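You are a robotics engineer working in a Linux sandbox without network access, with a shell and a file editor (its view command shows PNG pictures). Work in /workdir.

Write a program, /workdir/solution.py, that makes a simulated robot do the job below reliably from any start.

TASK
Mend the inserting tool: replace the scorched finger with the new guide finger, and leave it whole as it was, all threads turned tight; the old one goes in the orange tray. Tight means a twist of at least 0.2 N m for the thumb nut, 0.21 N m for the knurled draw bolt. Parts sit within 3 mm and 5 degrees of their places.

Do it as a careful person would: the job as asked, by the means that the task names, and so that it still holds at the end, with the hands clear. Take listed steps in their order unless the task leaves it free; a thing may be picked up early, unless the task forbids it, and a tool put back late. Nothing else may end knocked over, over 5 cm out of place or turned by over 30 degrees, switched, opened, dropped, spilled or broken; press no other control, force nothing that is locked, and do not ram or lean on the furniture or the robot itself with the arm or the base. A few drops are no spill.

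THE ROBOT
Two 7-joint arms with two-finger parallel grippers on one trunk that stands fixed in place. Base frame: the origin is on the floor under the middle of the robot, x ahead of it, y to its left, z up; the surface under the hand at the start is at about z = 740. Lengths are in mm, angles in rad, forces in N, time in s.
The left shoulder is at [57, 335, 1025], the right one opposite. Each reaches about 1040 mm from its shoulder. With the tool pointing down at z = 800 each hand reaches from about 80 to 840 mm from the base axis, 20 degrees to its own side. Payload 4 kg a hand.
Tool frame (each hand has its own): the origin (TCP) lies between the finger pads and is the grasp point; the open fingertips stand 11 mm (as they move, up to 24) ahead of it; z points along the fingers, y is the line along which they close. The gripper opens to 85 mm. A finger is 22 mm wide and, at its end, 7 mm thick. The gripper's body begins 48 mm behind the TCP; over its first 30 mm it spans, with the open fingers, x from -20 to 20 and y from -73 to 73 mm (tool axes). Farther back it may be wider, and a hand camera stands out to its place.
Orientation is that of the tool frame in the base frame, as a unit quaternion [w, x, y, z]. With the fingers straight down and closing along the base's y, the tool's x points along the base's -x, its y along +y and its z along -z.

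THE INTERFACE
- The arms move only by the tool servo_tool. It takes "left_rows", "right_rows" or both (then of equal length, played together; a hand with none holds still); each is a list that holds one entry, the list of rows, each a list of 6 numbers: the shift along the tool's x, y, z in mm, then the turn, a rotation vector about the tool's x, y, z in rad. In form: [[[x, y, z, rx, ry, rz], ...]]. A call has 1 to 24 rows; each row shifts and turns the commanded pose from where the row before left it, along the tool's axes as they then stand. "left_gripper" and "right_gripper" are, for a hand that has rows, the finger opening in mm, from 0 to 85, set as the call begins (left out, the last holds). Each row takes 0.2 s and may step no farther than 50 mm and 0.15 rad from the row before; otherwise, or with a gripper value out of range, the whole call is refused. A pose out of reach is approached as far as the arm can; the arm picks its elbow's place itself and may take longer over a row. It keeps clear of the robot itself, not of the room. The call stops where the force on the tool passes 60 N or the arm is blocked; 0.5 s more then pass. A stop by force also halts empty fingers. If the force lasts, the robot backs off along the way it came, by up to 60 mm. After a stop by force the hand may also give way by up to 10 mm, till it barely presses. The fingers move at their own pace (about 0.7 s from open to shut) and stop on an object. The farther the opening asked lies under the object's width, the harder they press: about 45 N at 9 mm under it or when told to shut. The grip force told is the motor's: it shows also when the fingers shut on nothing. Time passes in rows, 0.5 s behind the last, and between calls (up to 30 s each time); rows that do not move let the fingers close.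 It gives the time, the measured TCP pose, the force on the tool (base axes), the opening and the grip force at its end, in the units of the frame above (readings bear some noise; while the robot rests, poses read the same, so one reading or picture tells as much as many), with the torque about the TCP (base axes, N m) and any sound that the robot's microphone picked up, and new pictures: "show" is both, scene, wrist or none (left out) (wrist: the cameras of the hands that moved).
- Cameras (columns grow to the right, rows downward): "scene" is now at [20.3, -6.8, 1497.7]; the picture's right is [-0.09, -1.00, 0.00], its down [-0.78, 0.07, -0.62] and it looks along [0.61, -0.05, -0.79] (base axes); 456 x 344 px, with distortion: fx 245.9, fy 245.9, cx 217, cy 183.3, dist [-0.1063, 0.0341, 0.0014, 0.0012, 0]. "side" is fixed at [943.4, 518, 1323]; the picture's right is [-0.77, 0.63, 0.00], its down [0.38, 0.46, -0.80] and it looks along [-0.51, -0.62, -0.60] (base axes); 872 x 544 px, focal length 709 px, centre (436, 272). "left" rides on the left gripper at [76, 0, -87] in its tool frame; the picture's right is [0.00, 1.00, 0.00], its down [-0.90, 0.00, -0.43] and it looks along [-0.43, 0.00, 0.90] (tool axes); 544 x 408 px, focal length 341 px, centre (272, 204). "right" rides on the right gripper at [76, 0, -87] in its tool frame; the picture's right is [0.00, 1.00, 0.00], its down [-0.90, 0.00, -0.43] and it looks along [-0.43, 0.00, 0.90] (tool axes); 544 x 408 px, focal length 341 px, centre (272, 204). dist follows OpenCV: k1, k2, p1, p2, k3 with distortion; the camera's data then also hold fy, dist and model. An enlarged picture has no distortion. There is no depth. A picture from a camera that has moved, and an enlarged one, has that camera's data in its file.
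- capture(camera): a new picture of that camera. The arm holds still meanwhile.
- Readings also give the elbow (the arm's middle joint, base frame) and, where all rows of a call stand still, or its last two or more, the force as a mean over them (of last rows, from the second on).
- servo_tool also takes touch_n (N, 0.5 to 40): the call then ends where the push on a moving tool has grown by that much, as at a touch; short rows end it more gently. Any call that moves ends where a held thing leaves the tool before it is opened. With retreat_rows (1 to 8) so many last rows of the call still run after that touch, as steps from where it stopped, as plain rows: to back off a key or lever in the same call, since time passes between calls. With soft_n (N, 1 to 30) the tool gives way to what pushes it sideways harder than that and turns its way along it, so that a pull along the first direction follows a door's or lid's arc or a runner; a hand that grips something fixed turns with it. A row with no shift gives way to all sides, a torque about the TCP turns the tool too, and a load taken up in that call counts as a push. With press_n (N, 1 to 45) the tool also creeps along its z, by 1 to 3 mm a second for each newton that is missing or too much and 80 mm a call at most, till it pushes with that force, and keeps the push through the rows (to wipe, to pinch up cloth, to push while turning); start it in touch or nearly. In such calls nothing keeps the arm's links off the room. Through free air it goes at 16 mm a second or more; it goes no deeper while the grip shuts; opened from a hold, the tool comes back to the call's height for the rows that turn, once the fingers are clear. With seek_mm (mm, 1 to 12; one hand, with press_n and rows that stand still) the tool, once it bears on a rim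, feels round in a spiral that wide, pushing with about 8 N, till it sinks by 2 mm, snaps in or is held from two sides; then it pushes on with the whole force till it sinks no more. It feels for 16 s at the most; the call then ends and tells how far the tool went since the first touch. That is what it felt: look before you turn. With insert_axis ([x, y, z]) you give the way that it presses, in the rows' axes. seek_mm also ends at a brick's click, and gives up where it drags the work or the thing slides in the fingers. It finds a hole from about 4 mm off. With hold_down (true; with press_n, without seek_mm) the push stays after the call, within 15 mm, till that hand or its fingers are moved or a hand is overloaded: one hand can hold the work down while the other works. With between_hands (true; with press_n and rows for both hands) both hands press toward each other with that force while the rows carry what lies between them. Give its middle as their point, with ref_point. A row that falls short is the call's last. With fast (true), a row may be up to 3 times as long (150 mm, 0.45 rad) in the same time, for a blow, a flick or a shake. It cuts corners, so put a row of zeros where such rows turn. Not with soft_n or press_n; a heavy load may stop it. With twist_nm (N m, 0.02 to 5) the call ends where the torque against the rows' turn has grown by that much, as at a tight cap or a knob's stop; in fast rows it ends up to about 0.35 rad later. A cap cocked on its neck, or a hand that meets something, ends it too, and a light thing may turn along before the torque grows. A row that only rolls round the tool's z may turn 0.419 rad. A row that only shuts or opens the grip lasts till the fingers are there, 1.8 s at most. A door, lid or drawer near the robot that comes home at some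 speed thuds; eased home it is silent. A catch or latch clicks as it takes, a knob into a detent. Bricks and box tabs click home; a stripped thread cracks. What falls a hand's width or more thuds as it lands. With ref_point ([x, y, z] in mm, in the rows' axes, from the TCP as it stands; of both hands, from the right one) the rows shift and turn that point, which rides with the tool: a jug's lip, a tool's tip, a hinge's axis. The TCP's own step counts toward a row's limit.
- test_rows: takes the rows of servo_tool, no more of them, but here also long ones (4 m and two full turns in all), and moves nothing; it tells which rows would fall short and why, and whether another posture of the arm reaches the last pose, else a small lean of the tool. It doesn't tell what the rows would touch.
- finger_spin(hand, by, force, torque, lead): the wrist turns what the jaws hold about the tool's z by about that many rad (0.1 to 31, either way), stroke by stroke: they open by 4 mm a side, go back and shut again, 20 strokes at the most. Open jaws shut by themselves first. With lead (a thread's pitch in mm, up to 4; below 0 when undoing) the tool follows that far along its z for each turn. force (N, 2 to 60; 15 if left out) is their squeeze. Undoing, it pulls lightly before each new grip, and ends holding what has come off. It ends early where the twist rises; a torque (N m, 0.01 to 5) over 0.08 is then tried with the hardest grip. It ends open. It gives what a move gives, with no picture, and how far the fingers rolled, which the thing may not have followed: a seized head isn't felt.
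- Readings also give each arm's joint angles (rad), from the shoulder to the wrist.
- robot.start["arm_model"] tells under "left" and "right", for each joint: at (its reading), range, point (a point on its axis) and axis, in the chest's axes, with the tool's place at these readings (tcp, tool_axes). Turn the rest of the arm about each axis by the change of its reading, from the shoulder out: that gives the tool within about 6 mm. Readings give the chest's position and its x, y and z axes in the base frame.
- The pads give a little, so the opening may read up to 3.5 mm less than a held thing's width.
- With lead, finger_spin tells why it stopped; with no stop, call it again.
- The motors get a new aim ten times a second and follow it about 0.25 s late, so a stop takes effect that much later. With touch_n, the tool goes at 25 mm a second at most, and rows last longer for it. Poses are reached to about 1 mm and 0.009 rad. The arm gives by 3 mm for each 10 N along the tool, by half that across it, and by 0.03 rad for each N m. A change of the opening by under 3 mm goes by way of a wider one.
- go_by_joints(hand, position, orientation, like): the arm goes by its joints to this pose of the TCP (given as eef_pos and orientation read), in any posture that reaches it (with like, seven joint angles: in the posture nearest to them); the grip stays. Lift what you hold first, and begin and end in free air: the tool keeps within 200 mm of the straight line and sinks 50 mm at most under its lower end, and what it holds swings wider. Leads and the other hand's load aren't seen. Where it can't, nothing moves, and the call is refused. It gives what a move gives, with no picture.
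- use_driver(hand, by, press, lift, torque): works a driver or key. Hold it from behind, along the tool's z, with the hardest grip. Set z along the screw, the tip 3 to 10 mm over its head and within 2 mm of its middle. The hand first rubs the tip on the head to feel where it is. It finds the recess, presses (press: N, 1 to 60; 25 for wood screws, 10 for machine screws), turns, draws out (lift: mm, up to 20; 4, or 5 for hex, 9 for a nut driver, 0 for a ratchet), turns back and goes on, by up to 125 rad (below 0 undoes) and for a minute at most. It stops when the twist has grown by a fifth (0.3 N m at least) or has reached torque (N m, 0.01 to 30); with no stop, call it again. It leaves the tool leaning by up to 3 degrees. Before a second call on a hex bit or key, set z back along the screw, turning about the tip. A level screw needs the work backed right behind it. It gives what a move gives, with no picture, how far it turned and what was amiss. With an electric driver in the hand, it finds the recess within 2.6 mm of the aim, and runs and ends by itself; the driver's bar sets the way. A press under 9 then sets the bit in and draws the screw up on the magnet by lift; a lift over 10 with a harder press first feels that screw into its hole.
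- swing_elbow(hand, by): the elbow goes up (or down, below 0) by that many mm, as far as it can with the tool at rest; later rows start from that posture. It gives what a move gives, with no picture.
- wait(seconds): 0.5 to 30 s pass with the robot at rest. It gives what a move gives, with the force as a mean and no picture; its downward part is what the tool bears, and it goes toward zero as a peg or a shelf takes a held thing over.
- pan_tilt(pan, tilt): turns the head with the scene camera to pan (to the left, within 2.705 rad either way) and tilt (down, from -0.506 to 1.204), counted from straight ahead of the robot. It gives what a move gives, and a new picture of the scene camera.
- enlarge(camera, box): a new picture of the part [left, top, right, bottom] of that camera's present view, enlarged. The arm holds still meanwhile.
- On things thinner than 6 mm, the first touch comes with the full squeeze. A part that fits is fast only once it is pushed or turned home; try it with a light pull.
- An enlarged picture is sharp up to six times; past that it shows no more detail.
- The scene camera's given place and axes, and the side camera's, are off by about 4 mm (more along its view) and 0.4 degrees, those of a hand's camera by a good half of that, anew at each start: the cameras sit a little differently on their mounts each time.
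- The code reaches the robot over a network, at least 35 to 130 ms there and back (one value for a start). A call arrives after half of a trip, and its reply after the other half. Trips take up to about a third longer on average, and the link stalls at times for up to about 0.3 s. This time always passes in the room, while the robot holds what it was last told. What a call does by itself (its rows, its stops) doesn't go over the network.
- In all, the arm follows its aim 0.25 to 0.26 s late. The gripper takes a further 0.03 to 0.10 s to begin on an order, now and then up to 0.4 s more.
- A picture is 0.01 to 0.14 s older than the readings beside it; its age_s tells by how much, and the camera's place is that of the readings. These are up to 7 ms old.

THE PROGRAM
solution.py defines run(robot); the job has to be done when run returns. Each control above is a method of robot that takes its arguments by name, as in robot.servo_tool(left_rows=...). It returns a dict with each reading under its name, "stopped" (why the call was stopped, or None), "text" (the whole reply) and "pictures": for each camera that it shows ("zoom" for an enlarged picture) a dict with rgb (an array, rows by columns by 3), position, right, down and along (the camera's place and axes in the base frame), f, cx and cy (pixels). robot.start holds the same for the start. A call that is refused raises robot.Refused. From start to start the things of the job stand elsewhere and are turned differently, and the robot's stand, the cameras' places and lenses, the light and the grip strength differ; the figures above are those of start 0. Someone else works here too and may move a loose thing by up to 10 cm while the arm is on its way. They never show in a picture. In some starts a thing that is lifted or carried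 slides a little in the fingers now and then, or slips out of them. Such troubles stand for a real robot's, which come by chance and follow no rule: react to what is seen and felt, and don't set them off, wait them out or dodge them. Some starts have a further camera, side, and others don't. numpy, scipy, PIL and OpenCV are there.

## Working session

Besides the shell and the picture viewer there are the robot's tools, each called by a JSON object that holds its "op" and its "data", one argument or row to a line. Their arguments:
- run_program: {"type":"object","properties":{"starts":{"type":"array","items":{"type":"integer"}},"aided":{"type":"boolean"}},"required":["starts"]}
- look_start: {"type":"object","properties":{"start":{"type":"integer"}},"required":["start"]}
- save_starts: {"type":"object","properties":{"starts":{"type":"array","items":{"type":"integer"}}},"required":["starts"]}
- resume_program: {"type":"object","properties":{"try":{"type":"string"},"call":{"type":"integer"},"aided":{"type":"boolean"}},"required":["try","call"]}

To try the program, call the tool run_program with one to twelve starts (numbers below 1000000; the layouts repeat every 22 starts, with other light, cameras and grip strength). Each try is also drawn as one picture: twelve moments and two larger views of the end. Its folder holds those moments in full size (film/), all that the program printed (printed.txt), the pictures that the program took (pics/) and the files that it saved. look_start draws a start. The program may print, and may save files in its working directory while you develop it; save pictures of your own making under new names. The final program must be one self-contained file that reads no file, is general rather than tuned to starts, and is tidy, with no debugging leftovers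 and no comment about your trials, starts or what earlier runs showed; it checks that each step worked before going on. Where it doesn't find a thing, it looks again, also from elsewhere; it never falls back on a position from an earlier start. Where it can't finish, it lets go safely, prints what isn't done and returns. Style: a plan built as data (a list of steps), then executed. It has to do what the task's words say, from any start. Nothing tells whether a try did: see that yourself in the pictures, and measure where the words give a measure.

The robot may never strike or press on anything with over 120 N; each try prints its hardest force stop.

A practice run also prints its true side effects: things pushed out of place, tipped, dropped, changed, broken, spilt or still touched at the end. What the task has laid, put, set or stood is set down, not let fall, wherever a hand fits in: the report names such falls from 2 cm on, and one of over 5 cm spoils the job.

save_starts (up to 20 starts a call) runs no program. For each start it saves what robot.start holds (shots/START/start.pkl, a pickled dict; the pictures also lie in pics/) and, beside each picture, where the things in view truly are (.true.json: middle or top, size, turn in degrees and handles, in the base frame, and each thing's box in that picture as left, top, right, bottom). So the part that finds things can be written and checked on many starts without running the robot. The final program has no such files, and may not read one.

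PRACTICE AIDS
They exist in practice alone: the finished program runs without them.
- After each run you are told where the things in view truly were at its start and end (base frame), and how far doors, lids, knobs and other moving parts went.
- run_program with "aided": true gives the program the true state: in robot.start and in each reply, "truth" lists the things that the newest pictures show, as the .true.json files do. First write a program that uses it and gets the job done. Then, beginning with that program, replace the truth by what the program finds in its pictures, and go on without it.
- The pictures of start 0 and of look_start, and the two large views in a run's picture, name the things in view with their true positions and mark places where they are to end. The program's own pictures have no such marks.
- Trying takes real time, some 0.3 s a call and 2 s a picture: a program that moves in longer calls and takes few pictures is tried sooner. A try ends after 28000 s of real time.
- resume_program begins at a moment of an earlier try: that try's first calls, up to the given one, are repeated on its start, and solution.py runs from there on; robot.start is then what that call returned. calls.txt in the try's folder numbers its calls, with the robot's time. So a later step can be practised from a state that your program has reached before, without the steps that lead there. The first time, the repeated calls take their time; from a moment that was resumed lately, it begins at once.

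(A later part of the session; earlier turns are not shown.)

```bash
cd /workdir; cat src/c_see.py src/d_arm.py
```

```text
# ---------------------------------------------------------------- seeing

BENCH_GREY = np.array([0.43, 0.455, 0.5], np.float32)


def within(x, low, high, soft):
    return np.clip(0.5 + np.minimum(x - low, high - x) / soft, 0, 1)


class View:
    """A picture with its camera. Colours are judged against the table's colour in it."""

    def __init__(self, picture, table=None):
        self.f = np.array([picture["f"], picture.get("fy", picture["f"])])
        self.centre = np.array([picture["cx"], picture["cy"]]) - 0.5
        rgb = np.asarray(picture["rgb"], np.float32) / 255
        if picture.get("dist") is not None:
            K = np.r_[np.c_[np.diag(self.f), self.centre], [UP]]
            rgb = cv2.undistort(rgb, K, np.array(picture["dist"], float))
        self.rgb = cv2.GaussianBlur(rgb, (0, 0), 0.7)
        self.lab = cv2.cvtColor(self.rgb, cv2.COLOR_RGB2Lab)
        self.size = np.array(rgb.shape[1::-1])
        self.given = np.array(picture["position"]), np.c_[picture["right"], picture["down"], picture["along"]]
        self.origin, self.axes = self.given
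        self.table, self.maps = self.commonest_grey() if table is None else table, {}
        self.hidden = np.zeros(rgb.shape[:2], np.uint8)

    def commonest_grey(self):
        colours = self.rgb[::4, ::4].reshape(-1, 3)
        r, g, b = np.log((colours + 0.01) / BENCH_GREY).T
        grey = (np.abs(r - b + 0.05) < 0.25) & (np.abs(g - (r + b) / 2) < 0.05) & (np.abs(g) < 0.5)
        return np.median(colours[grey], 0) if grey.any() else BENCH_GREY

    def remount(self, mount, shift=0.0):
        """Correct the given camera pose by a shift and a turn in the camera's own axes."""
        origin, axes = self.given
        self.origin, self.axes = origin + axes @ mount[:3] + shift, axes @ turn(mount[3:])

    def pixel(self, points):
        local = (np.asarray(points, float) - self.origin) @ self.axes
        return self.centre + self.f * local[..., :2] / np.maximum(local[..., 2:], 1.0)

    def ground(self, pixel, z):
        ray = self.axes @ np.r_[(pixel - self.centre) / self.f, 1]
        return self.origin + ray * (z - self.origin[2]) / min(ray[2], -1e-3)

    def shows(self, pixels, hidden=None):
        """Which pixels lie in the picture and are not hidden."""
        seen = np.all((pixels >= 3) & (pixels <= self.size - 4), -1)
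        columns, rows = pixels[seen].round().astype(int).T
        seen[seen] = (self.hidden if hidden is None else hidden)[rows, columns] == 0
        return seen

    @staticmethod
    def sample(image, pixels):
        return cv2.remap(image, pixels.astype(np.float32), None, cv2.INTER_LINEAR)

    @staticmethod
    def fill(image, pixels, value, margin=0):
        polygon = (np.clip(pixels, -2000, 2000) * 8).round().astype(np.int32)
        cv2.fillConvexPoly(image, polygon, value, shift=3)
        if margin:
            cv2.polylines(image, [polygon], True, value, 2 * margin, shift=3)

    def hulls(self, shape, p=np.zeros(3), Q=LEVEL):
        """Each piece with the points and the pixels of its outline, the lowest piece first."""
        for piece in sorted(shape, key=lambda piece: round((piece.points @ Q[2]).max(), 1)):
            pixels = self.pixel(piece.points @ Q.T + p)
            order = cv2.convexHull(pixels.astype(np.float32), returnPoints=False)[:, 0]
            yield piece, piece.points[order], pixels[order]

    def mask(self, pieces, margin=0):
        covered = np.zeros_like(self.hidden)
        for _, _, pixels in self.hulls(pieces):
            self.fill(covered, pixels, 1, margin)
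        return covered

    def likeness(self, colour):
        """For each pixel, how well it fits one of COLOURS or "table", from 0 to 1."""
        if colour not in self.maps:
            rgb = self.rgb * (BENCH_GREY / self.table)
            if colour == "table":
                r, g, b = np.moveaxis(np.log((cv2.blur(rgb, (3, 3)) + 0.01) / (BENCH_GREY + 0.01)), 2, 0)
                like = (within(r - b, -0.25, 0.13, 0.06) * within(g - (r + b) / 2, -0.08, 0.05, 0.03)
                        * within(g, -0.55, 0.55, 0.2))
            else:
                h, s, v = np.moveaxis(cv2.cvtColor(rgb.astype(np.float32), cv2.COLOR_RGB2HSV), 2, 0)
                h0, h1, s0, s1, v0, v1 = COLOURS[colour]
                like = within((h + 90) % 360 - 90, h0, h1, 8) * within(s, s0, s1, 0.1) * within(v, v0, v1, 0.1)
                like = like * (1 - self.likeness("table"))
            self.maps[colour] = like.astype(np.float32)
        return self.maps[colour]

    def match(self, kind, p, Q, slack, taken):
        """Slide the thing's coloured silhouette by up to slack pixels: the best score and position."""
        middle = p + Q @ kind.middle
        pixels = self.pixel(kind.points @ Q.T + p)
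        step = max(1.0, np.ptp(pixels, axis=0).max() / 56)
        corner, slide = pixels.min(0) - 4 * step, int(np.ceil(slack / step))
        width, height = (np.ptp(pixels, axis=0) / step).astype(int) + 9
        names = [None, *sorted({piece.colour for piece in kind.shape} - {None})]
        labels = np.zeros((height, width), np.uint8)
        for piece, _, outline in self.hulls(kind.shape, p, Q):
            self.fill(labels, (outline - corner) / step, 1 + names.index(piece.colour))
        body = (labels > 0).astype(np.uint8)
        rim = cv2.dilate(body, np.ones((7, 7))) - cv2.dilate(body, np.ones((3, 3)))
        warp = np.c_[np.eye(2) * step, corner - slide * step]

        def window(image, outside):
            return cv2.warpAffine(image, warp, (width + 2 * slide, height + 2 * slide),
                                  flags=cv2.INTER_LINEAR | cv2.WARP_INVERSE_MAP, borderValue=outside)

        def mean(image, area):
            return np.maximum(cv2.matchTemplate(image, np.float32(area / max(area.sum(), 1)), cv2.TM_CCORR), 0)

        unseen, others = window(self.hidden, 1) > 0, window(taken, 0) > 0
        likes = [window(self.likeness(name), 0) * ~others for name in names[1:]]
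        score = 1
        for k, like in enumerate(likes):
            score = score * mean(np.where(unseen, np.float32(0.3), like), labels == k + 2) ** (1 / len(likes))
        apart = 0.7 * (1 - np.max(likes, 0)) + 0.3 * np.maximum(window(self.likeness("table"), 0), others)
        score = score * mean(np.where(unseen, 0.7, apart).astype(np.float32), rim)
        row, column = np.unravel_index(np.argmax(score), score.shape)
        found = self.ground(self.pixel(middle) + (np.array([column, row]) - slide) * step, middle[2])
        return float(score[row, column]), p + found - middle

    def search(self, kind, attitudes, level, taken):
        """The best score and pose of a thing that rests at a level in one of the attitudes."""
        colours = {piece.colour for piece in kind.shape} - {None}
        seen = [self.likeness(colour) * (self.hidden + taken == 0) > 0.5 for colour in colours]
        scarce = min(seen, key=np.sum)
        tries = [(0.0, np.zeros(3), LEVEL)]
        for column, row in itertools.product(*(range(40, size, 80) for size in self.size)):
            spot = self.ground(np.array([column, row]), level)
            if scarce[max(row - 70, 0):row + 70, max(column - 70, 0):column + 70].sum() < 8 or norm(flat(spot)) > 1300:
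                continue
            for Q in attitudes:
                tries.append((*self.match(kind, kind.resting(spot, Q), Q, 48, taken), Q))
        score, p, Q = max(tries, key=lambda found: found[0])
        return self.match_near(kind, p, Q, taken) if score > 0 else (score, p, Q)

    def match_near(self, kind, p, Q, taken):
        """The best score and pose close to a given one."""
        middle, tries = p + Q @ kind.middle, []
        for angle in np.radians((0, -3, 3, -6, 6, -9, 9) if kind.fold or Q[2, 2] < 0.9 else (0,)):
            turned = about_z(angle) @ Q
            tries.append((*self.match(kind, middle - turned @ kind.middle, turned, 14, taken), turned))
        return max(tries, key=lambda found: found[0])

    def outline(self, shape, p, Q):
        """Points (in the shape's axes) along the visible outlines, with their outward normals."""
        points, normals, covered = [], [], self.hidden.copy()
        for piece, corners, pixels in reversed(list(self.hulls(shape, p, Q))):
            if piece.traced:
                sides = np.roll(pixels, -1, 0) - pixels
                lengths = np.linalg.norm(sides, axis=1) + 1e-9
                ends = np.cumsum(lengths)
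                s = np.linspace(0, ends[-1], int(np.clip(ends[-1] / 3, 10, 140)), endpoint=False)
                k = np.searchsorted(ends, s, side="right")
                t = (1 - (ends[k] - s) / lengths[k])[:, None]
                seen = self.shows(pixels[k] + t * sides[k], covered)
                points.append(((1 - t) * corners[k] + t * np.roll(corners, -1, 0)[k])[seen])
                normals.append((sides[k, ::-1] * [1, -1] / lengths[k, None])[seen])
            self.fill(covered, pixels, 1, margin=2 if piece.solid or piece.colour else 1)
        return np.concatenate(points), np.concatenate(normals)

    def edges(self, spots, normals, reach):
        """The strongest colour edge within reach along each normal: its offset and a weight."""
        steps = np.arange(-reach - 1.5, reach + 1.6, 0.5)
        across = normals[:, None, ::-1] * [1, -1]
        line = spots[:, None] + steps[:, None] * normals[:, None]
        colours = sum(self.sample(self.lab, line + k * across) for k in (-1, 0, 1)) * [0.2, 0.33, 0.33]
        slope = np.linalg.norm(colours[:, 4:] - colours[:, :-4], axis=2)
        steps, rows = steps[2:-2], np.arange(len(spots))
        k = 1 + np.argmax((slope * (1 - 0.4 * (steps / (reach + 0.5)) ** 2))[:, 1:-1], 1)
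        a, b, c = slope[rows, k - 1], slope[rows, k], slope[rows, k + 1]
        peak = (b >= a) & (b >= c)
        shift = np.where(peak, 0.25 * (a - c) / np.minimum(a - 2 * b + c, -1e-6), 0)
        return steps[k] + shift, peak * np.clip((b - 1.2) / 4, 0, 1)


def fit_edges(views, shape, pose_of, spread, reaches=(6, 4, 2.5, 2, 2)):
    """Adjust the values behind pose_of, from 0, until the shape's outlines lie on the pictures' edges.

    Spread tells how far off each value may be. Returns the values and the share of the outline
    that the pictures bear out."""
    spread = np.array(spread, float)
    values = np.zeros(len(spread))
    for reach in reaches:
        p, Q = pose_of(values)
        marks = []
        for view in views:
            points, normals = view.outline(shape, p, Q)
            if len(points) < 8:
                return values, 0.0
            spots = view.pixel(points @ Q.T + p)
            offset, weight = view.edges(spots, normals, reach)
            marks.append((view, points, normals, spots + normals * offset[:, None], weight))

        def misses(values):
            p, Q = pose_of(values)
            return np.concatenate([np.sum((view.pixel(points @ Q.T + p) - edge) * normals, 1)
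                                   for view, points, normals, edge, _ in marks])

        weight = np.concatenate([mark[-1] for mark in marks])
        miss = misses(values)
        slopes = np.array([(misses(values + 0.01 * step) - miss) / 0.01 for step in np.diag(spread)]).T
        step = np.zeros(len(values))
        for scale in np.geomspace(reach, reach / 4, 6):
            w = weight / (1 + ((miss + slopes @ step) / scale) ** 2) ** 2
            stiffness = slopes.T @ (w[:, None] * slopes) + np.eye(len(step))
            step = -np.linalg.solve(stiffness, slopes.T @ (w * miss) + values / spread)
        values = values + step * spread
    return values, float(np.mean(weight * (np.abs(misses(values)) < 1.2)))


def fit_pose(views, kind, p, Q, shift=(5, 5, 0.2), twist=(1e-3, 1e-3, 0.1)):
    """Refine a thing's pose about its middle: the share of its outline borne out, and the pose."""
    middle = p + Q @ kind.middle

    def pose_of(values):
        turned = turn(values[3:]) @ Q
        return middle + values[:3] - turned @ kind.middle, turned

    spins = kind.fold or Q[2, 2] < 0.9
    values, support = fit_edges(views, kind.shape, pose_of, [*shift, *twist[:2], twist[2] if spins else 1e-6])
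    return (support, *pose_of(values))


# ---------------------------------------------------------------- one arm

class Arm:
    """Keeps track of an arm's commanded pose and moves it to poses in the base frame."""

    def __init__(self, robot, side):
        self.robot, self.side = robot, side
        model = robot.start["arm_model"][side]
        joints, axes = np.array(model["point"]), np.array(model["axis"])
        self.shoulder = np.array(robot.start["chest position"]) + at(joints[0], joints[1][2])
        self.upper, self.fore = norm(joints[3] - joints[1]), norm(joints[5] - joints[3])
        self.wrist = norm(np.array(model["tcp"]) - joints[5])
        self.roll_sign = np.sign(axes[6] @ np.array(model["tool_axes"][2]))
        self.outward = 1.0 if side == "left" else -1.0
        self.mount = self.table = None      # of the hand camera, once it is calibrated
        self.shift = np.zeros(3)            # makes this arm's readings agree with the other's
        self.held = self.hold = None        # the thing in the hand and the grip on it
        self.read(robot.start)
        self.resync()

    def read(self, reply):
        def get(name):
            return reply[f"{self.side}_{name}"]

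        w, x, y, z = get("orientation")
        self.p, self.R = np.array(get("eef_pos")) + self.shift, Rotation.from_quat([x, y, z, w]).as_matrix()
        self.force = np.array(reply.get(f"{self.side}_mean force", get("force")))
        self.twist = float(np.array(get("wrist_torque")) @ UP)
        self.opening, self.roll = get("opening"), self.roll_sign * get("joint angles")[6]
        self.stopped = reply.get("stopped") or ("out of reach" if "out of reach" in reply.get("text", "") else "")

    def resync(self):
        """Take the commanded pose from the measured one, less what the arm gives under load."""
        push = self.R.T @ self.force if norm(self.force) > 2 else np.zeros(3)
        self.aim_p, self.aim_R = self.p - self.R @ (push * [0.15, 0.15, 0.3]), self.R
        self.fixes = 1

    def posture(self, p, R):
        """Spare reach, wrist bend and wrist roll at a pose, with the elbow up and a little out."""
        reach = p - self.wrist * R[:, 2] - self.shoulder
        d = norm(reach)
        u = reach / d
        along = min((d * d + self.upper ** 2 - self.fore ** 2) / (2 * d), self.upper)
        up = unit(UP - u * u[2])
        elbow = 0.94 * up + 0.34 * self.outward * np.cross(up, u)
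        x, y, z = R.T @ unit(reach - along * u - np.sqrt(self.upper ** 2 - along ** 2) * elbow)
        return self.upper + self.fore - d, np.arccos(np.clip(z, -1, 1)), np.arctan2(-y, x)

    def strain(self, p, R):
        """How awkward a pose is: about 1 where it nears a limit of the arm, far more beyond."""
        spare, bend, roll = self.posture(p, R)
        excess = np.array([(10 - spare) / 6, (spare - 330) / 30, (bend - 1.9) / 0.1,
                           (0.4 - bend) / 0.12, (abs(roll) - 2.6) / 0.2])
        return float(np.exp(np.minimum(excess, 30)).sum())

    def eased(self, p, R, spare=14):
        """R, leaned towards the shoulder as far as it takes to bring p within reach."""
        axis = np.cross(UP, unit(flat(self.shoulder - p)))
        for lean in np.arange(0, 1.2, 0.01):
            if self.posture(p, turn(axis * lean) @ R)[0] >= spare:
                return turn(axis * lean) @ R
        return R

    def rolled(self, p, R, roll):
        """R, turned about its own z so that the wrist has this roll."""
        return R @ about_z(roll - self.posture(p, R)[2])

    def path(self, p0, R0, p, R, speed):
        """Poses, a row apart, up to (p, R), rolling the way that keeps the wrist in range."""
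        lean = swing(R0[:, 2], R[:, 2])
        roll = turn_of((turn(lean) @ R0).T @ R)[2]

        def pose(t, roll):
            return p0 + t * (p - p0), turn(t * lean) @ R0 @ about_z(t * roll)

        def winding(roll):
            rolls = np.unwrap([self.posture(*pose(t, roll))[2] for t in np.linspace(0, 1, 13)])
            return abs(rolls[-1] + 2 * np.pi * round((self.roll - rolls[0]) / (2 * np.pi)))

        if abs(roll) > 0.3:
            roll = min((roll, roll - np.sign(roll) * 2 * np.pi), key=winding)
        n = int(np.ceil(max(norm(p - p0) / (0.2 * speed), np.hypot(norm(lean), roll) / 0.135, 1)))
        return [pose(i / n, roll) for i in range(1, n + 1)]

    def servo(self, poses, opening=None, **options):
        """Play poses; returns True if the call was stopped or fell short before their end."""
        if opening is not None:
            options[f"{self.side}_gripper"] = float(opening)
        for i in range(0, len(poses), 24):
            part = [(self.aim_p, self.aim_R)] + poses[i:i + 24]
            rows = [[float(v) for v in (*R0.T @ (p - p0), *turn_of(R0.T @ R))]
                    for (p0, R0), (p, R) in zip(part, part[1:])]
            self.read(self.robot.servo_tool(**{f"{self.side}_rows": [rows]}, **options))
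            self.aim_p, self.aim_R = part[-1]
            if self.stopped:
                self.resync()
            elif norm(self.force) < 2.5:
                self.fixes = min(self.fixes + 1, 5)
                self.aim_p = self.aim_p + (self.p - self.aim_p) / self.fixes
                self.aim_R = turn(turn_of(self.R @ self.aim_R.T) / self.fixes) @ self.aim_R
            self.follow_load()
            if self.stopped:
                return True
        return False

    def follow_load(self):
        if self.held:
            thing = self.held
            thing.p, thing.Q = self.hold.part(self.p, self.R)
            if "left the tool" in self.stopped or self.opening < max(self.hold.width - 6, 1):
                thing.place, self.held = "lost", None
                raise Slipped(f"the {thing.name} slipped out of the hand")

    def move(self, p, R=None, speed=200, opening=None, rest=0, **options):
        R = self.aim_R if R is None else R
        return self.servo(self.path(self.aim_p, self.aim_R, p, R, speed) + [(p, R)] * rest, opening, **options)

    def go(self, p, R=None, **options):
        """A move through free air that has to arrive."""
        if self.move(p, R, **options) and norm(self.p - p) > 3:
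            raise Trouble(f"the {self.side} hand did not get to {np.round(p)}: {self.stopped}")

    def settle(self, p, R):
        """Trim what is left of the hand's error across the table."""
        for _ in range(2):
            error = flat(self.p - p)
            if np.abs(error).max() < 0.55:
                break
            self.aim_p = at(p, self.aim_p[2]) + 0.75 * error
            self.go(p, R, rest=1)

    def roll_by(self, angle, **options):
        """Turn clockwise, as seen from the wrist; returns how far the hand went."""
        n, p, R = int(np.ceil(abs(angle) / 0.41)), self.aim_p, self.aim_R
        if not self.servo([(p, R @ about_z(angle * i / n)) for i in range(1, n + 1)], **options):
            return angle
        return np.sign(angle) * ((np.sign(angle) * turn_of(R.T @ self.R)[2] + 0.5) % (2 * np.pi) - 0.5)

    def fingers(self, opening):
        self.servo([(self.aim_p, self.aim_R)], opening)

    def look(self):
        view = View(self.robot.capture(camera=self.side)["pictures"][self.side], self.table)
        view.remount(np.zeros(6) if self.mount is None else self.mount, self.shift)
        boxes = hand_boxes(self.opening)[:8] + [0, 0, 0, 1, 1, 1, 0]
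        boxes[:, 3:6] += 0.7 * boxes[:, 6:]
        view.hidden = view.mask([Piece(block(2 * dx, 2 * dy, z - dz, z + dz, x, y)).moved(self.p, self.R)
                                 for x, y, z, dx, dy, dz, _ in boxes], margin=2)
        return view
```

```bash
cd /workdir; cat src/e_bench.py src/g_plan.py src/dev.py mk.py
```

```text
# ---------------------------------------------------------------- the bench

class Bench:
    """What is known of the table: the things on it and where it has been seen bare."""

    CELL = 10.0

    def __init__(self, centre):
        steps = np.arange(-600, 601, self.CELL)
        self.cells = at(centre, TABLE) + np.array([[(x, y, 0) for y in steps] for x in steps])
        self.bare = np.zeros(self.cells.shape[:2], bool)
        self.things = {}
        self.unknown = np.zeros((0, 3))

    def add(self, thing):
        self.things[thing.name] = thing

    def others(self, thing=None):
        return [other for other in self.things.values() if other is not thing and other.place not in ("hand", "lost")]

    def pieces(self, without=None):
        return [piece for thing in self.others(without) for piece in thing.pieces()]

    def obstacles(self, without=None):
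        return np.concatenate([self.unknown] + [piece.filling @ thing.Q.T + thing.p for thing in self.others(without)
                                                for piece in thing.kind.shape if piece.solid])

    def index(self, points):
        found = np.round((points[..., :2] - self.cells[0, 0, :2]) / self.CELL).astype(int)
        return tuple(np.moveaxis(np.clip(found, 0, len(self.cells) - 1), -1, 0))

    def covered(self, without=None):
        covered = np.zeros(self.bare.shape, np.uint8)
        for piece in self.pieces(without):
            cv2.fillConvexPoly(covered, cv2.convexHull(np.int32(self.index(piece.points)[::-1]).T.copy()), 1)
        return covered > 0

    def judge(self, view):
        """The cells that the view shows as bare, and those that it shows as taken by something unknown."""
        pixels = view.pixel(self.cells)
        seen = view.shows(pixels, view.hidden | view.mask(self.pieces(), margin=3))
        table = view.sample(cv2.erode(view.likeness("table"), np.ones((3, 3))), pixels)
        return seen & (table > 0.5), seen & (table < 0.1)

    def note(self, view):
        self.bare |= self.judge(view)[0]
        self.raise_unknown()

    def raise_unknown(self):
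        """Whatever stands beyond bare table, such as the leaflet, is taken to rise steeply from its edge."""
        known = ndimage.binary_closing(self.bare | ndimage.binary_dilation(self.covered(), iterations=2))
        heights = np.minimum(2 * self.CELL * ndimage.distance_transform_edt(~known), 270)
        towards = -self.cells * [1, 1, 0] / np.maximum(np.linalg.norm(self.cells[..., :2], axis=2, keepdims=True), 1)
        beyond = sum(self.bare[self.index(self.cells + towards * d)].astype(int) for d in range(20, 420, 20)) > 2
        beyond[1::2] = beyond[:, 1::2] = False
        self.unknown = (self.cells + heights[..., None] * UP)[beyond & (heights > 25)]

    def is_clear(self, view, spot, radius):
        """Whether a spot that was bare still is; what has come there is noted."""
        near = np.linalg.norm(self.cells - at(spot, TABLE), axis=2) < radius
        taken = self.judge(view)[1] & self.bare
        if (taken & near).sum() < 2:
            return True
        self.bare &= ~(taken & ndimage.binary_dilation(near, iterations=8))
        return False

    def is_table(self, spot):
        return ndimage.binary_dilation(self.bare | self.covered(), iterations=2)[self.index(spot)]

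    def spots(self, thing, radius):
        """Bare spots with this much room round them, each with a cost that grows as the room shrinks."""
        room = self.CELL * ndimage.distance_transform_edt(self.bare & ~self.covered(thing)) - radius
        room[1::2] = room[:, 1::2] = 0
        return [(1.5 * np.exp((28 - r) / 18), spot) for r, spot in zip(room[room > 27], self.cells[room > 27])]


# ---------------------------------------------------------------- the plan

PLAN = [
    ("find_tool",), ("survey",),
    ("unscrew", "draw bolt"), ("set_aside", "draw bolt"),
    ("set_aside", "guide cap"),
    ("set_aside", "stripper"),
    ("unscrew", "first nut"), ("set_aside", "first nut"),
    ("unscrew", "second nut"), ("set_aside", "second nut"),
    ("set_aside", "clamp ring"),
    ("find_scorched",), ("discard", "scorched finger"),
    ("fit", "new finger"),
    ("fit", "clamp ring"),
    ("fit", "second nut"), ("screw_on", "second nut"),
    ("fit", "first nut"), ("screw_on", "first nut"),
    ("fit", "stripper"),
    ("fit", "guide cap"),
    ("fit", "draw bolt"), ("screw_on", "draw bolt"),
    ("withdraw",),
]


def run(robot):
    worker = Worker(robot)
    for index, (skill, *names) in enumerate(PLAN):
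        try:
            getattr(worker, skill)(*names)
        except (Trouble, robot.Refused) as trouble:
            print(f"Stopped: {trouble}.")
            print("Not done: " + "; ".join(" ".join(step).replace("_", " ") for step in PLAN[index:]) + ".")
            return
    print("The tool is mended.")


import time, pickle, json, traceback, sys, builtins
np.set_printoptions(precision=1,suppress=True,linewidth=200)
MODEL=pickle.loads(MODELBYTES)
STATE=STATEBYTES
STOP=STOPSTEP
LOG=open('log.txt','w',buffering=1)
def log(*a): builtins.print(*a,file=LOG)
def print(*a): builtins.print(*a,flush=True);log('!!',*a)
class Logged:
    def __init__(s,robot):
        s._r=robot;s.start=dict(robot.start);s.Refused=robot.Refused;s.n=0;s.truth=s.start.get('truth');s.t=0;s.aided='truth' in s.start
        s.start.setdefault('arm_model',MODEL)
    def __getattr__(s,name):
        f=getattr(s._r,name)
        def g(**k):
            try:r=f(**k)
            except s.Refused as e:
                log('  REFUSED',name,e,k);raise
            s.n+=1;s.t=r.get('time_s',s.t)
            if r.get('truth'): s.truth=r['truth']
            if name in('enlarge','capture','test_rows','pan_tilt'):
                log(f'  #{s.n} {name}',k.get('camera'),k.get('box'));return r
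            h=k.get('hand') or ('left' if 'left_rows' in k else 'right')
            w,x,y,z=r[h+'_orientation'];R=Rotation.from_quat([x,y,z,w]).as_matrix()
            extra=[l[:110] for l in r['text'].split('\n') if l and not l.startswith(('left_','right_','chest','head','time_s','left joints','right joints'))]
            o={a:(len(b[0]) if a.endswith('rows') else (round(b,2) if isinstance(b,float) else b)) for a,b in k.items() if a!='hand'}
            o=' '.join(f"{a.replace('left_','').replace('right_','')[:5]}={b}" for a,b in o.items())
            log(f"  #{s.n} [{r['time_s']}] {h[0]} {o}:",np.array(r[h+'_eef_pos']),'lean',np.degrees(R[:2,2]),'y%.0f'%np.degrees(np.arctan2(R[1,0],R[0,0])),'F',np.array(r.get(h+'_mean force',r[h+'_force'])),'T',r[h+'_wrist_torque'][2],'op',r[h+'_opening'],round(r[h+'_grasp_force']),'j7 %.1f'%r[h+'_joint angles'][6],'el',np.round(r[h+'_elbow']).astype(int),*extra)
            return r
        return g
def true_of(lg,thing):
    key={'first nut':'nut','second nut':'nut','new finger':'guide finger','tray':'tray','holder':'zzz'}.get(thing.name,thing.name)
    c=[t for t in lg.truth or [] if 'centre' in t and key in t['name']]
    if not c:return ''
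    t=min(c,key=lambda t:norm(np.array(t['centre'])-thing.middle))
    return f"TRUE-belief {np.array(t['centre'])-thing.middle} at {t['centre']} yaw {t['yaw']} (belief {np.degrees(bearing(thing.Q[:,0])):.0f}) tilt {t['tilt']}"
def dump(w):
    return dict(arms=[(a.mount,a.table,a.shift) for a in w.arms],arm=w.arms.index(w.arm) if w.arm else None,turns=w.turns,
      bench=w.bench and (w.bench.cells[60,60],np.packbits(w.bench.bare),[(t.name,[k for k,v in globals().items() if v is t.kind][0],t.p,t.Q,t.seat,t.place) for t in w.bench.things.values()]))
def restore(w,d):
    for a,(m,t,s) in zip(w.arms,d['arms']):a.mount,a.table,a.shift=m,t,s;a.p=a.p+s;a.resync()
    w.arm=None if d['arm'] is None else w.arms[d['arm']];w.turns=d['turns']
    c,bare,things=d['bench'];w.bench=Bench(c);w.bench.bare=np.unpackbits(bare)[:121*121].reshape(121,121)>0
    for n,k,p,Q,seat,place in things:w.bench.add(Thing(n,globals()[k],p,Q,seat,place))
    w.body=w.bench.things["tool's body"];w.bench.raise_unknown()
def instrument(w,lg):
    def wrap(name,before=None,after=None):
        f=getattr(w,name)
        def g(*a,**k):
            if before:before(*a,**k)
            t=time.time();r=f(*a,**k)
            if after:after(r,time.time()-t,*a,**k)
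            return r
        setattr(w,name,g)
    def refresh(*a):
        if lg.aided:
            try:lg.capture(camera='side')
            except lg.Refused:pass
    def chose(m,dt,thing,goals,arms):
        hp,R=m.grip.hand(m.p,m.Q);sp,S=m.grip.hand(thing.p,thing.Q)
        log(f'> choose {thing.name} cost {m.cost:.1f} {m.arm.side} gripyaw {np.degrees(m.grip.yaw):.0f} tilt {np.degrees(np.arccos(-m.grip.axes[2,2])):.0f} off {m.grip.offset} to {m.p} yaw {np.degrees(bearing(m.Q[:,0])):.0f} tilt {np.degrees(np.arccos(min(1,m.Q[2,2]))):.0f} posture',np.array(m.arm.posture(sp,S)),np.array(m.arm.posture(hp,R)),f'{dt:.1f}s')
    wrap('choose',after=chose)
    wrap('take',before=lambda th,g:(refresh(),log('> take',th.name,th.place,true_of(lg,th))),after=lambda r,dt,th,g:log('> taken',th.name,true_of(lg,th)))
    wrap('lower',before=lambda *a:log('> lower',true_of(lg,w.arm.held)),after=lambda r,dt,*a:log(f'> height {r:.1f}'))
    def lg_go(r,dt,place):log('> released',last[0].name,true_of(lg,last[0]))
    last=[None]
    wrap('let_go',before=lambda place:last.__setitem__(0,w.arm.held),after=lg_go)
    wrap('locate',after=lambda r,dt,th:log('> located',th.name,th.p,true_of(lg,th)))
    wrap('calibrate',after=lambda r,dt,v:log('> calibrated',w.arm.side,w.body.p,np.degrees(bearing(w.body.Q[:,0])).round(2),w.arm.mount[:3],np.degrees(w.arm.mount[3:]),w.arm.shift))
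    wrap('recover',before=lambda th:(refresh(),log('> recover',th.name,th.place,true_of(lg,th))))
    global fit_pose
    fp=fit_pose
    def fit_pose(views,kind,p,Q,*a,**k):
        r=fp(views,kind,p,Q,*a,**k);log('> fit',[k for k,v in globals().items() if v is kind][:1],f'score {views[0].match(kind,r[1],r[2],2,views[0].hidden*0)[0]:.2f} support {r[0]:.2f}',r[1],'moved',r[1]-p);return r
def run(robot):
    lg=Logged(robot);w=Worker(lg);first=0
    if STATE:
        first,lg.n,d=pickle.loads(STATE);restore(w,d)
    instrument(w,lg);states={};times=[]
    for index,(skill,*names) in list(enumerate(PLAN))[first:STOP]:
        log(f'=== {index} {skill} {names} call {lg.n} t={lg.t}');t0=lg.t
        states[index]=(index,lg.n,dump(w));pickle.dump(states,open('states.pkl','wb'))
        try:getattr(w,skill)(*names)
        except Exception as e:
            log(traceback.format_exc());print(f'FAILED step {index} {skill} {names} call {lg.n}: {type(e).__name__} {e}');break
    else:
        states[index+1]=(index+1,lg.n,dump(w));pickle.dump(states,open('states.pkl','wb'));print('done',lg.t,lg.n,{k:round(v) for k,v in w.turns.items()})
"""mk.py [final] [resume=RUN:STEP] [stop=STEP] [extra.py]"""
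import sys,pickle,glob
o=dict(a.split('=') for a in sys.argv[1:] if '=' in a)
s=''.join(open(f).read() for f in sorted(glob.glob('/workdir/src/[a-z]_*.py')))
if 'final' not in sys.argv:
    d=open('/workdir/src/dev.py').read();st=None
    if 'resume' in o:
        r,k=o['resume'].split(':');x=pickle.load(open(f'/workdir/runs/{r}/states.pkl','rb'))[int(k)];st=pickle.dumps(x);print('resume try',f'runs/{r}','call',x[1])
    s+=d.replace('MODELBYTES',repr(pickle.dumps(pickle.load(open('/workdir/shots/0/start.pkl','rb'))['arm_model']))).replace('STATEBYTES',repr(st)).replace('STOPSTEP',o.get('stop','None'))
    s+=''.join(open(a).read() for a in sys.argv[1:] if a.endswith('.py'))
open('/workdir/solution.py','w').write(s);compile(s,'solution.py','exec')
```

```bash
cd /workdir; cat src/f_job.py
```

```text
# ---------------------------------------------------------------- the worker

@dataclass
class Move:
    """A way to bring a part somewhere."""
    cost: float
    arm: Arm
    grip: Grip
    p: np.ndarray
    Q: np.ndarray


def crowding(boxes, p, R, points):
    return 2 * np.exp(min(-clearance(boxes, p, R, points) / 2.5, 30))


class Worker:
    """The skills that the plan is made of. One arm works at a time while the other waits aside."""

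    HOVER = 35          # the hand stops this far over a grip before it goes in
    STROKE = 4.6        # how far the wrist turns a thread in one go
    ENOUGH = 0.31       # a twist (N m) that is safely over what counts as tight
    TRIES = 5

    def __init__(self, robot):
        self.robot = robot
        self.arms = [Arm(robot, side) for side in ("left", "right")]
        self.arm = self.bench = self.body = None
        self.turns = {}

    # ------------------------------------------------------------ moving about

    def travel(self, p, R, opening=None):
        """Go to a pose, no higher than it takes to clear everything on the way."""
        arm, points = self.arm, self.bench.obstacles() if self.bench else np.zeros((0, 3))
        boxes = np.r_[hand_boxes(arm.opening), hand_boxes(opening or arm.opening)]
        speed = 120 if arm.held else 220
        p0, R0 = arm.aim_p, arm.aim_R

        def gap(p, R):
            load = clearance(arm.held.kind.boxes, *arm.hold.part(p, R), points) if arm.held else 20
            return min(clearance(boxes, p, R, points), load)

        routes = []
        for z in np.arange(min(p0[2], p[2]), 1080, 15).tolist() or [0]:
            start, end = at(p0, max(p0[2], z)), at(p, max(p[2], z))
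            across = arm.path(start, R0, end, R, speed)
            least = min(gap(*pose) for pose in [(start, R0)] + across[:-1])
            routes.append((min(least, 8) - 0.02 * z, start, end, across))
            if least >= 8:
                break
        _, start, end, across = max(routes, key=lambda route: route[0])
        if start[2] > p0[2] + 1:
            arm.go(start, arm.eased(start, R0, 6), speed=speed)
        poses = across + (arm.path(end, R, p, R, speed) if end[2] > p[2] else [])
        poses = [(q, arm.eased(q, S, 6)) for q, S in poses[:-1]] + [(p, R)] * 2
        rows, last = [], (arm.aim_p, arm.aim_R)
        for pose in poses:
            rows, last = rows + arm.path(*last, *pose, 240), pose
        if arm.servo(rows, opening) and (norm(arm.p - p) > 3 or norm(turn_of(arm.R.T @ R)) > 0.03):
            raise Trouble(f"the {arm.side} hand did not get to {np.round(p)}: {arm.stopped}")

    def park(self, arm):
        self.arm = arm
        self.travel(np.array([250, 560 * arm.outward, 1100]), hand_axes(0.87 * arm.outward), 85)
        self.arm = None

    def use(self, arm):
        if arm is not self.arm:
            if self.arm:
                self.park(self.arm)
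            self.arm = arm
        if arm.mount is None and self.body:
            self.calibrate([self.look_at(self.body.p, 330, wide=True)])

    # ------------------------------------------------------------ looking

    def look_at(self, target, distance, wide=False, roll=None):
        """A picture from the hand camera. For a wide one the hand leans so that it looks straight down."""
        arm, points = self.arm, self.bench.obstacles()
        sight = np.array([76, 0, -87]) + distance * (unit([-0.33, 0, 0.94]) if wide else unit([-0.27, 0, 0.96]))
        options = []
        for yaw in around(18):
            R = hand_axes(yaw, -0.33 * wide)
            for _ in range(3):
                R = arm.eased(target - R @ sight, R, 18)
            p = target - R @ sight
            wanted = abs(arm.posture(p, R)[2] - (arm.roll if roll is None else roll))
            lean = np.arccos(-R[2, 2]) * (not wide)
            options.append((arm.strain(p, R) + crowding(hand_boxes(85), p, R, points) + 2 * lean
                            + wanted * (0.15 if roll is None else 3), p, R))
        self.travel(*min(options, key=lambda option: option[0])[1:], 85)
        return arm.look()

    def calibrate(self, views):
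        """Find the hand camera's true seat, and the tool's place, from views all round the tool."""
        arm, body = self.arm, self.body
        shape = tool_with([name for name, thing in self.bench.things.items()
                           if name in ASSEMBLY and thing.place == "tool"]).shape
        views = views + [self.look_at(body.p + 25 * UP, 255, roll=roll) for roll in (0, -2.1, 2.1)]

        def pose_of(values):
            for view in views:
                view.remount(values[4:])
            return body.p + values[:3], about_z(values[3]) @ body.Q

        values, support = fit_edges(views, shape, pose_of, [5, 5, 2, 0.05, 2, 2, 2, 0.005, 0.005, 0.005],
                                    reaches=(10, 8, 6, 4, 2.5, 2, 2))
        if support < 0.55:
            raise Trouble("the tool does not look as it should")
        p, Q = pose_of(values)
        samples = [(view, view.pixel(np.r_[disc(100, 0), disc(115, 0)] + p)) for view in views]
        arm.table = np.median(np.concatenate([view.sample(view.rgb, spots[None])[0, view.shows(spots)]
                                              for view, spots in samples]), 0)
        if all(other.mount is None for other in self.arms):
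            self.place_tool(p, Q)
        else:
            arm.shift = body.p - p
            arm.p, arm.aim_p = arm.p + arm.shift, arm.aim_p + arm.shift
        arm.mount = values[4:]
        for view in views:
            view.table, view.maps = arm.table, {}
            view.remount(arm.mount, arm.shift)
            self.bench.note(view)

    def place_tool(self, p, Q):
        self.body = Thing("tool's body", BODY, p, Q)
        self.bench.add(self.body)
        for name, (kind, offset, angle) in ASSEMBLY.items():
            seat = p + Q @ offset, Q @ about_z(angle)
            self.bench.add(Thing(name, kind, *seat, seat, "tool"))

    def spot_in(self, view, kind, thing=None):
        """The pose of a thing of this kind on the table, or None. A known thing is tried in its place first."""
        taken = view.mask(self.bench.pieces(thing), margin=1)
        guesses = [lambda: view.search(kind, kind.attitudes, self.body.p[2], taken)]
        if thing and thing.place == "table":
            guesses.insert(0, lambda: view.match_near(kind, thing.p, thing.Q, taken))
        for guess in guesses:
            score, p, Q = guess()
            if score > 0.3:
                support, p, Q = fit_pose([view], kind, p, Q, (5, 5, 2 if kind is TRAY else 0.2))
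                if score * support > 0.22 and (kind in (TRAY, HOLDER) or self.bench.is_table(p + Q @ kind.middle)):
                    return p, Q
        return None

    def locate(self, thing):
        """Look closely at a thing on the table; where it is not, search round about."""
        kind, last = thing.kind, at(thing.middle, TABLE)
        distance = 190 + 0.7 * np.ptp(kind.points[:, :2], axis=0).max() + 0.3 * kind.points[:, 2].max()
        searches = [last, *(last + 200 * heading(a + bearing(-last)) for a in around(4))]
        close, roll = True, None
        for _ in range(4 + len(searches)):
            if close:
                view = self.look_at(thing.middle, distance, roll=roll)
            elif searches:
                view = self.look_at(searches.pop(0), 380, wide=True)
            else:
                break
            found = self.spot_in(view, kind, thing)
            if found:
                before, (p, Q) = thing.middle, found
                if kind.fold and Q[:, 0] @ thing.Q[:, 0] < 0 and Q[2, 2] > 0.9:
                    Q = Q @ about_z(np.pi)
                elif not kind.fold and min(Q[2, 2], thing.Q[2, 2]) > 0.9:
                    Q = about_z(bearing(thing.Q[:, 0]))
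                thing.p, thing.Q, thing.place = p, Q, "table"
                if close and norm(flat(thing.middle - before)) < 25:
                    return
            elif close:
                roll = -1.5 if self.arm.roll > 0 else 1.5
            close = bool(found)
        raise Trouble(f"the {thing.name} is nowhere to be seen")

    # ------------------------------------------------------------ planning a move

    def choose(self, thing, goals, arms):
        """The easiest arm, grip and goal for moving a thing. A goal is a cost and a pose."""
        kind, points = thing.kind, self.bench.obstacles(thing)
        goals = sorted(goals, key=lambda goal: goal[0])
        best = Move(40, None, None, None, None)

        def cost(arm, grip, p, Q, so_far):
            hand, R = grip.hand(p, Q)
            if R[2, 2] > -0.3 or abs(R[2, 1]) > 0.15:
                return np.inf
            seated = thing.seat is not None and norm(p - thing.seat[0]) < 10
            rise = max(kind.rise * (seated or thing.place == "holder"), self.HOVER)
            so_far += arm.strain(hand, R) + 0.5 * arm.strain(hand + UP * rise, R)
            return so_far + crowding(hand_boxes(grip.opening), hand, R, points) if so_far < best.cost else np.inf

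        picks = [(cost(arm, grip, thing.p, thing.Q, grip.cost + 2.5 * (arm is not self.arm)), arm, grip)
                 for arm in arms for grip in kind.grips]
        for first, arm, grip in sorted(picks, key=lambda pick: pick[0]):
            for extra, p, Q in goals:
                if first + extra > best.cost - 0.3:
                    break
                if Q[2, 2] < 0.9:
                    Q = Q @ about_z(-grip.yaw)
                total = cost(arm, grip, p, Q, first + extra)
                if total < best.cost:
                    best = Move(total, arm, grip, p, Q)
        if best.arm is None:
            raise Trouble(f"neither hand can move the {thing.name} there")
        return best

    def table_goals(self, thing):
        kind, arm = thing.kind, self.arm
        if kind.lying:
            attitudes = lying_down(kind.lying, 12) + lying_down(-kind.lying, 12)
        else:
            attitudes = [about_z(bearing(thing.Q[:, 0]) + a) for a in around(8 if kind.fold else 1)]
        spots = [(cost + norm(flat(spot - thing.p)) / 120, at(spot, self.body.p[2]))
                 for cost, spot in self.bench.spots(thing, self.footprint(thing))]
        spots.sort(key=lambda s: s[0] + arm.strain(s[1] + 130 * UP, hand_axes(bearing(s[1] - arm.shoulder))))
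        return [(cost, kind.resting(spot, Q), Q) for cost, spot in spots[:25] for Q in attitudes]

    @staticmethod
    def footprint(thing):
        points = thing.kind.points - thing.kind.middle
        return np.linalg.norm(points[:, :3 if thing.kind.lying else 2], axis=1).max()

    @staticmethod
    def seat_goals(thing):
        p, Q = thing.seat
        return [(0 if a == 0 or thing.kind.thread else 2.5, p + UP * thing.kind.thread, Q @ about_z(a))
                for a in around(thing.kind.fold or 12)]

    def tray_goals(self, thing):
        tray = self.bench.things["tray"]
        floor, goals = tray.p + 4 * UP, []
        for tilt, extra in ((70, 0), (62, 0.6), (52, 2), (40, 5)):
            for Q in lying_down(-np.radians(tilt), 16):
                goals.append((extra, floor - 39 * unit(flat(Q[:, 2])) + 3 * UP, Q))
        return goals

    # ------------------------------------------------------------ handling parts

    def take(self, thing, grip):
        """Grip a thing and lift it free."""
        arm = self.arm
        p, R = grip.hand(thing.p, thing.Q)
        rise = thing.kind.rise if thing.place in ("tool", "holder") else 15
        self.travel(p + UP * self.HOVER, R, grip.opening)
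        arm.settle(p + UP * self.HOVER, R)
        if arm.move(p, R, speed=25, touch_n=5) and arm.aim_p[2] > p[2] + 3:
            self.back_off()
            raise Slipped(f"the hand met something over the {thing.name}")
        arm.settle(p, R)
        arm.fingers(0)
        if not -4.5 < arm.opening - grip.width < 3:
            arm.fingers(grip.opening)
            self.back_off()
            raise Slipped(f"the fingers did not close on the {thing.name}")
        offset = thing.Q.T @ (arm.p - thing.p)
        offset -= grip.axes[:, 1] * ((offset - grip.offset) @ grip.axes[:, 1])
        arm.held, arm.hold = thing, Grip(offset, grip.axes, grip.yaw, grip.width, grip.opening)
        thing.place = "hand"
        for limit in (8, 14):
            if not arm.move(p + UP * rise, R, speed=25, touch_n=limit):
                return
        raise Trouble(f"the {thing.name} does not come free")

    def back_off(self):
        self.arm.go(self.arm.aim_p + UP * self.HOVER, self.arm.eased(self.arm.aim_p + UP * self.HOVER, self.arm.aim_R, 6),
                    speed=70)

    def let_go(self, place):
        arm = self.arm
        arm.held.place, arm.held = place, None
        arm.fingers(arm.hold.opening)
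        self.back_off()

    def lower(self, p, R, limit):
        """Go down to just below p, gently at the end. Returns how far over p the hand was stopped."""
        arm = self.arm
        if not (arm.aim_p[2] > p[2] + 9 and arm.move(p + 6 * UP, R, speed=22, touch_n=limit)):
            arm.move(p - 7 * UP, R, speed=10, touch_n=limit)
        return arm.aim_p[2] - p[2]

    def set_down(self, p, Q, place="table"):
        arm, thing = self.arm, self.arm.held
        hand, R = arm.hold.hand(p, Q)
        self.travel(hand + 20 * UP, R)
        height = self.lower(hand, R, 3)
        if height > 15 or (height < -6 and place == "table"):
            self.back_off()
            raise Trouble(f"the {thing.name} did not come down on the {place}")
        thing.p, thing.Q = at(thing.p, p[2]), Q
        self.let_go(place)

    def insert(self, p, Q):
        """Lower the held part into its seat, feeling round where it catches. Returns whether it went in."""
        arm, thing = self.arm, self.arm.held
        hand, R = arm.hold.hand(p, Q)
        above = hand + UP * thing.kind.rise
        self.travel(above, R)
        arm.settle(above, R)
        shifts = [np.zeros(3)] + [r * heading(a + r) for r, n in ((1.6, 6), (3.2, 10)) for a in around(n)]
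        height = self.lower(hand, R, 4)
        centre, lowest = at(arm.aim_p, hand[2]), height
        for shift in shifts:
            if height < thing.kind.leeway:
                break
            arm.move(at(arm.aim_p, arm.aim_p[2] + 3), R, speed=20)
            arm.move(at(centre + shift, arm.aim_p[2]), R, speed=20, touch_n=8)
            height = self.lower(centre + shift, R, 7)
            if height < lowest - 3:
                centre, lowest = at(arm.aim_p, hand[2]), height
        if not -6 < height < thing.kind.leeway:
            arm.move(at(arm.aim_p, above[2]), R, speed=25, touch_n=12)
            return False
        thing.p, thing.Q = p, Q
        self.let_go("tool")
        return True

    def recover(self, thing):
        """Find a part again that the hand has lost."""
        if thing.place == "lost":
            self.arm.fingers(self.arm.hold.opening)
            self.back_off()
            if thing.seat is not None and norm(flat(thing.p - thing.seat[0])) < 5:
                thing.p, thing.Q, thing.place = thing.seat[0] + UP * thing.kind.thread, thing.seat[1], "tool"
            else:
                thing.p = thing.kind.resting(at(thing.middle, self.body.p[2]), thing.Q)
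                self.locate(thing)

    def pick(self, thing, goals):
        """Take a thing with the hand and the grip that suit one of the goals; returns the move."""
        self.use(self.choose(thing, goals(thing), self.arms).arm)
        if thing.place == "holder":
            holder = self.bench.things["holder"]
            self.locate(holder)
            thing.p, thing.Q = holder.p + 4 * UP, holder.Q
        elif thing.place == "table":
            self.locate(thing)
        move = self.choose(thing, goals(thing), [self.arm])
        self.take(thing, move.grip)
        return move

    def persist(self, thing, attempt):
        """Repeat an attempt to move a thing until it reports success, finding the thing again after a slip."""
        for _ in range(self.TRIES):
            try:
                if attempt():
                    return
            except Slipped as slip:
                print(f"{slip}; trying again")
                self.recover(thing)
        raise Trouble(f"the {thing.name} could not be moved")

    # ------------------------------------------------------------ threads

    def thread_pose(self, thing, roll):
        """The hand's pose for turning a nut or the bolt; it keeps one height all along the thread."""
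        arm, grip = self.arm, thing.kind.grips[0]
        pinch = thing.seat[0] + UP * (thing.kind.points[:, 2].max() - 4)
        ahead = pad_reach(grip.width) - (3 if thing.kind is NUT else 8)
        R = arm.eased(pinch + UP * ahead, hand_axes(bearing(pinch - arm.shoulder)), 11)
        p = pinch - R[:, 2] * ahead
        return p, arm.rolled(p, R, roll)

    def stroke(self, thing, sense, squeeze=0.0, **options):
        """Open, wind back, grip and turn; sense 1 screws on and -1 off. Returns how far the hand turned."""
        arm, grip = self.arm, thing.kind.grips[0]
        p, R = self.thread_pose(thing, -sense * self.STROKE / 2)
        if norm(arm.p - p) > 8:
            self.travel(p + UP * self.HOVER, arm.eased(p + UP * self.HOVER, R, 8), grip.opening)
            if arm.move(p, R, speed=25, touch_n=5) and arm.aim_p[2] > p[2] + 3:
                raise Trouble(f"the hand met something over the {thing.name}")
        else:
            arm.fingers(grip.opening)
            back = -sense * ((-sense * turn_of(arm.aim_R.T @ R)[2] + 0.5) % (2 * np.pi) - 0.5)
            arm.roll_by(back + 1e-6)
            arm.go(p, R)
        arm.settle(p, R)
        arm.fingers(squeeze)
        if abs(arm.opening - grip.width) > 4.5:
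            raise Trouble(f"the {thing.name} is not between the fingers")
        arm.move(arm.aim_p - UP * (0.9 if sense > 0 else -0.3))
        return arm.roll_by(sense * options.pop("angle", self.STROKE), **options)

    def comes_away(self):
        """Whether the gripped part follows a light pull. It is left where it was."""
        arm = self.arm
        p, R = arm.aim_p, arm.aim_R
        fast = arm.move(p + 3.5 * UP, R, speed=9, touch_n=4) or arm.force[2] < -4
        arm.move(p, R, speed=12)
        return not fast

    def end_turning(self, thing):
        self.arm.fingers(thing.kind.grips[0].opening)
        self.back_off()

    def tighten(self, thing):
        """Turn on in small steps, with the hardest grip. Returns False if the thread still runs freely."""
        arm, twists = self.arm, []
        for _ in range(3):
            self.stroke(thing, 1, angle=0.05)
            for _ in range(22):
                arm.roll_by(0.07)
                twists.append(arm.twist)
                if sorted(twists)[-2:][0] >= self.ENOUGH:
                    return True
                if len(twists) >= 12 and max(twists) < 0.11:
                    return False
        if np.mean(sorted(twists)[-6:]) < 0.26:
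            raise Trouble(f"the {thing.name} takes no more than {max(twists):.2f} N m")
        return True

    def run_down(self, thing):
        """Screw a part on until it is tight. Returns False if its thread does not take."""
        turned, needed = 0.0, self.turns[thing.name]
        light = thing.kind.grips[0].width - 4.5
        while turned < needed + 25:
            before, turned = turned, turned + self.stroke(thing, 1, light, twist_nm=0.12)
            if (self.arm.stopped or turned > needed + self.STROKE) and self.tighten(thing):
                if turned < needed - 2.5 * self.STROKE:
                    raise Trouble(f"the {thing.name} is tight before it is down")
                return True
            if before < 3 * self.STROKE - 1 <= turned and self.comes_away():
                return False
        raise Trouble(f"the {thing.name} turns without getting tight")

    # ------------------------------------------------------------ the steps of the plan

    def find_tool(self):
        for arm in self.arms:
            self.park(arm)
        tool = tool_with(ASSEMBLY)
        for pan in (None, 0.0, 0.8, -0.8, 1.5, -1.5):
            reply = self.robot.capture(camera="scene") if pan is None else self.robot.pan_tilt(pan=pan, tilt=0.9)
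            view = View(reply["pictures"]["scene"])
            score, p, Q = view.search(tool, tool.attitudes[::2], TABLE, view.hidden)
            if score < 0.3:
                continue
            self.bench = Bench(p)
            self.place_tool(p, Q)
            self.arm = min(self.arms, key=lambda arm: norm(flat(p - arm.shoulder)))
            view = self.look_at(p, 380, wide=True)
            score, p, Q = view.search(tool, tool.attitudes, TABLE, view.hidden * 0)
            support, p, Q = fit_pose([view], tool, p, Q, (5, 5, 2))
            if score * support > 0.25:
                self.place_tool(p, Q)
                self.bench.note(view)
                return self.calibrate([view])
            self.park(self.arm)
        raise Trouble("the tool is nowhere to be seen")

    def survey(self):
        """Map the table on both sides of the tool and find the tray and the spare finger's holder."""
        bench, body = self.bench, self.body
        wanted = {"tray": TRAY, "holder": HOLDER}
        for i, angle in enumerate(np.radians((0, 180, 45, -45, 135, -135, 90, -90))):
            view = self.look_at(body.p + (230 if i < 2 else 320) * body.Q @ heading(angle), 400, wide=True)
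            for name, kind in wanted.items():
                found = name not in bench.things and self.spot_in(view, kind)
                if found:
                    bench.add(Thing(name, kind, *found))
            bench.note(view)
            if i and wanted.keys() <= bench.things.keys():
                holder = bench.things["holder"]
                if holder.Q[:, 0] @ (holder.p - body.p) < 0:
                    holder.Q = holder.Q @ about_z(np.pi)
                return bench.add(Thing("new finger", FINGER, holder.p + 4 * UP, holder.Q, place="holder"))
        raise Trouble("the " + " and the ".join(wanted.keys() - bench.things.keys()) + " cannot be seen")

    def unscrew(self, name):
        thing, turned = self.bench.things[name], 0.0
        self.use(min(self.arms, key=lambda arm: norm(flat(thing.p - arm.shoulder)) + 60 * (arm is not self.arm)))
        while turned < 75:
            turned -= self.stroke(thing, -1)
            if turned > 2 * self.STROKE and self.comes_away():
                self.turns[name] = turned
                thing.p = thing.seat[0] + UP * thing.kind.thread
                return self.end_turning(thing)
        raise Trouble(f"the {name} does not come off its thread")

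    def set_aside(self, name):
        thing = self.bench.things[name]

        def attempt():
            if thing.place == "table":
                return True
            move = self.choose(thing, self.table_goals(thing), [self.arm])
            spot = at(move.p + move.Q @ thing.kind.middle, TABLE)
            if not self.bench.is_clear(self.look_at(spot, 260), spot, self.footprint(thing) + 22):
                self.locate(self.bench.things["tray"])
                return False
            self.take(thing, move.grip)
            self.set_down(move.p, move.Q)
            return True

        self.persist(thing, attempt)

    def find_scorched(self):
        """Tell the scorched finger from the sound ones by its colour."""
        fingers = [self.bench.things[name] for name in SLOTS]
        rust, area = np.zeros(len(fingers)), np.ones(len(fingers))
        for i, roll in enumerate((0, 1.8, -1.8, 0.9, -0.9)):
            view = self.look_at(self.body.p + 60 * UP, 200, roll=roll)
            labels = np.zeros_like(view.hidden)
            for k in sorted(range(len(fingers)), key=lambda k: -norm(fingers[k].middle - view.origin)):
                blade = Piece(block(4, 6, 35, 70)).moved(fingers[k].p, fingers[k].Q)
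                labels[view.mask([blade]) > view.hidden] = k + 1
            rust += [view.likeness("rust")[labels == k + 1].sum() for k in range(len(fingers))]
            area += [(labels == k + 1).sum() for k in range(len(fingers))]
            second, first = np.sort(rust / area)[-2:]
            if i and first > 0.25 and first > 2 * second:
                old = fingers[int(np.argmax(rust / area))]
                self.bench.things["scorched finger"] = self.bench.things.pop(old.name)
                self.bench.things["new finger"].seat = old.seat
                old.name, old.kind = "scorched finger", SCORCHED
                return
        raise Trouble("no finger looks scorched")

    def discard(self, name):
        thing, tray = self.bench.things[name], self.bench.things["tray"]

        def attempt():
            self.use(self.choose(thing, self.tray_goals(thing), self.arms).arm)
            self.locate(tray)
            move = self.pick(thing, self.tray_goals)
            self.set_down(move.p, move.Q, "tray")
            return True

        self.persist(thing, attempt)

    def fit(self, name):
        thing = self.bench.things[name]

        def attempt():
            move = self.pick(thing, self.seat_goals)
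            if self.insert(move.p, move.Q):
                return True
            print(f"the {name} does not go in; gripping it anew")
            move = self.put_by(thing)
            return False

        self.persist(thing, attempt)

    def put_by(self, thing):
        """Set the held part down on the table, with the grip that it has."""
        raise Trouble("put by")

    def screw_on(self, name):
        thing = self.bench.things[name]
        for _ in range(3):
            if self.run_down(thing):
                thing.p = thing.seat[0]
                return self.end_turning(thing)
            print(f"the thread of the {name} does not take; setting it on anew")
            self.end_turning(thing)
            self.set_aside(name)
            self.fit(name)
        raise Trouble(f"the thread of the {name} does not take")

    def withdraw(self):
        if self.arm:
            self.park(self.arm)
```

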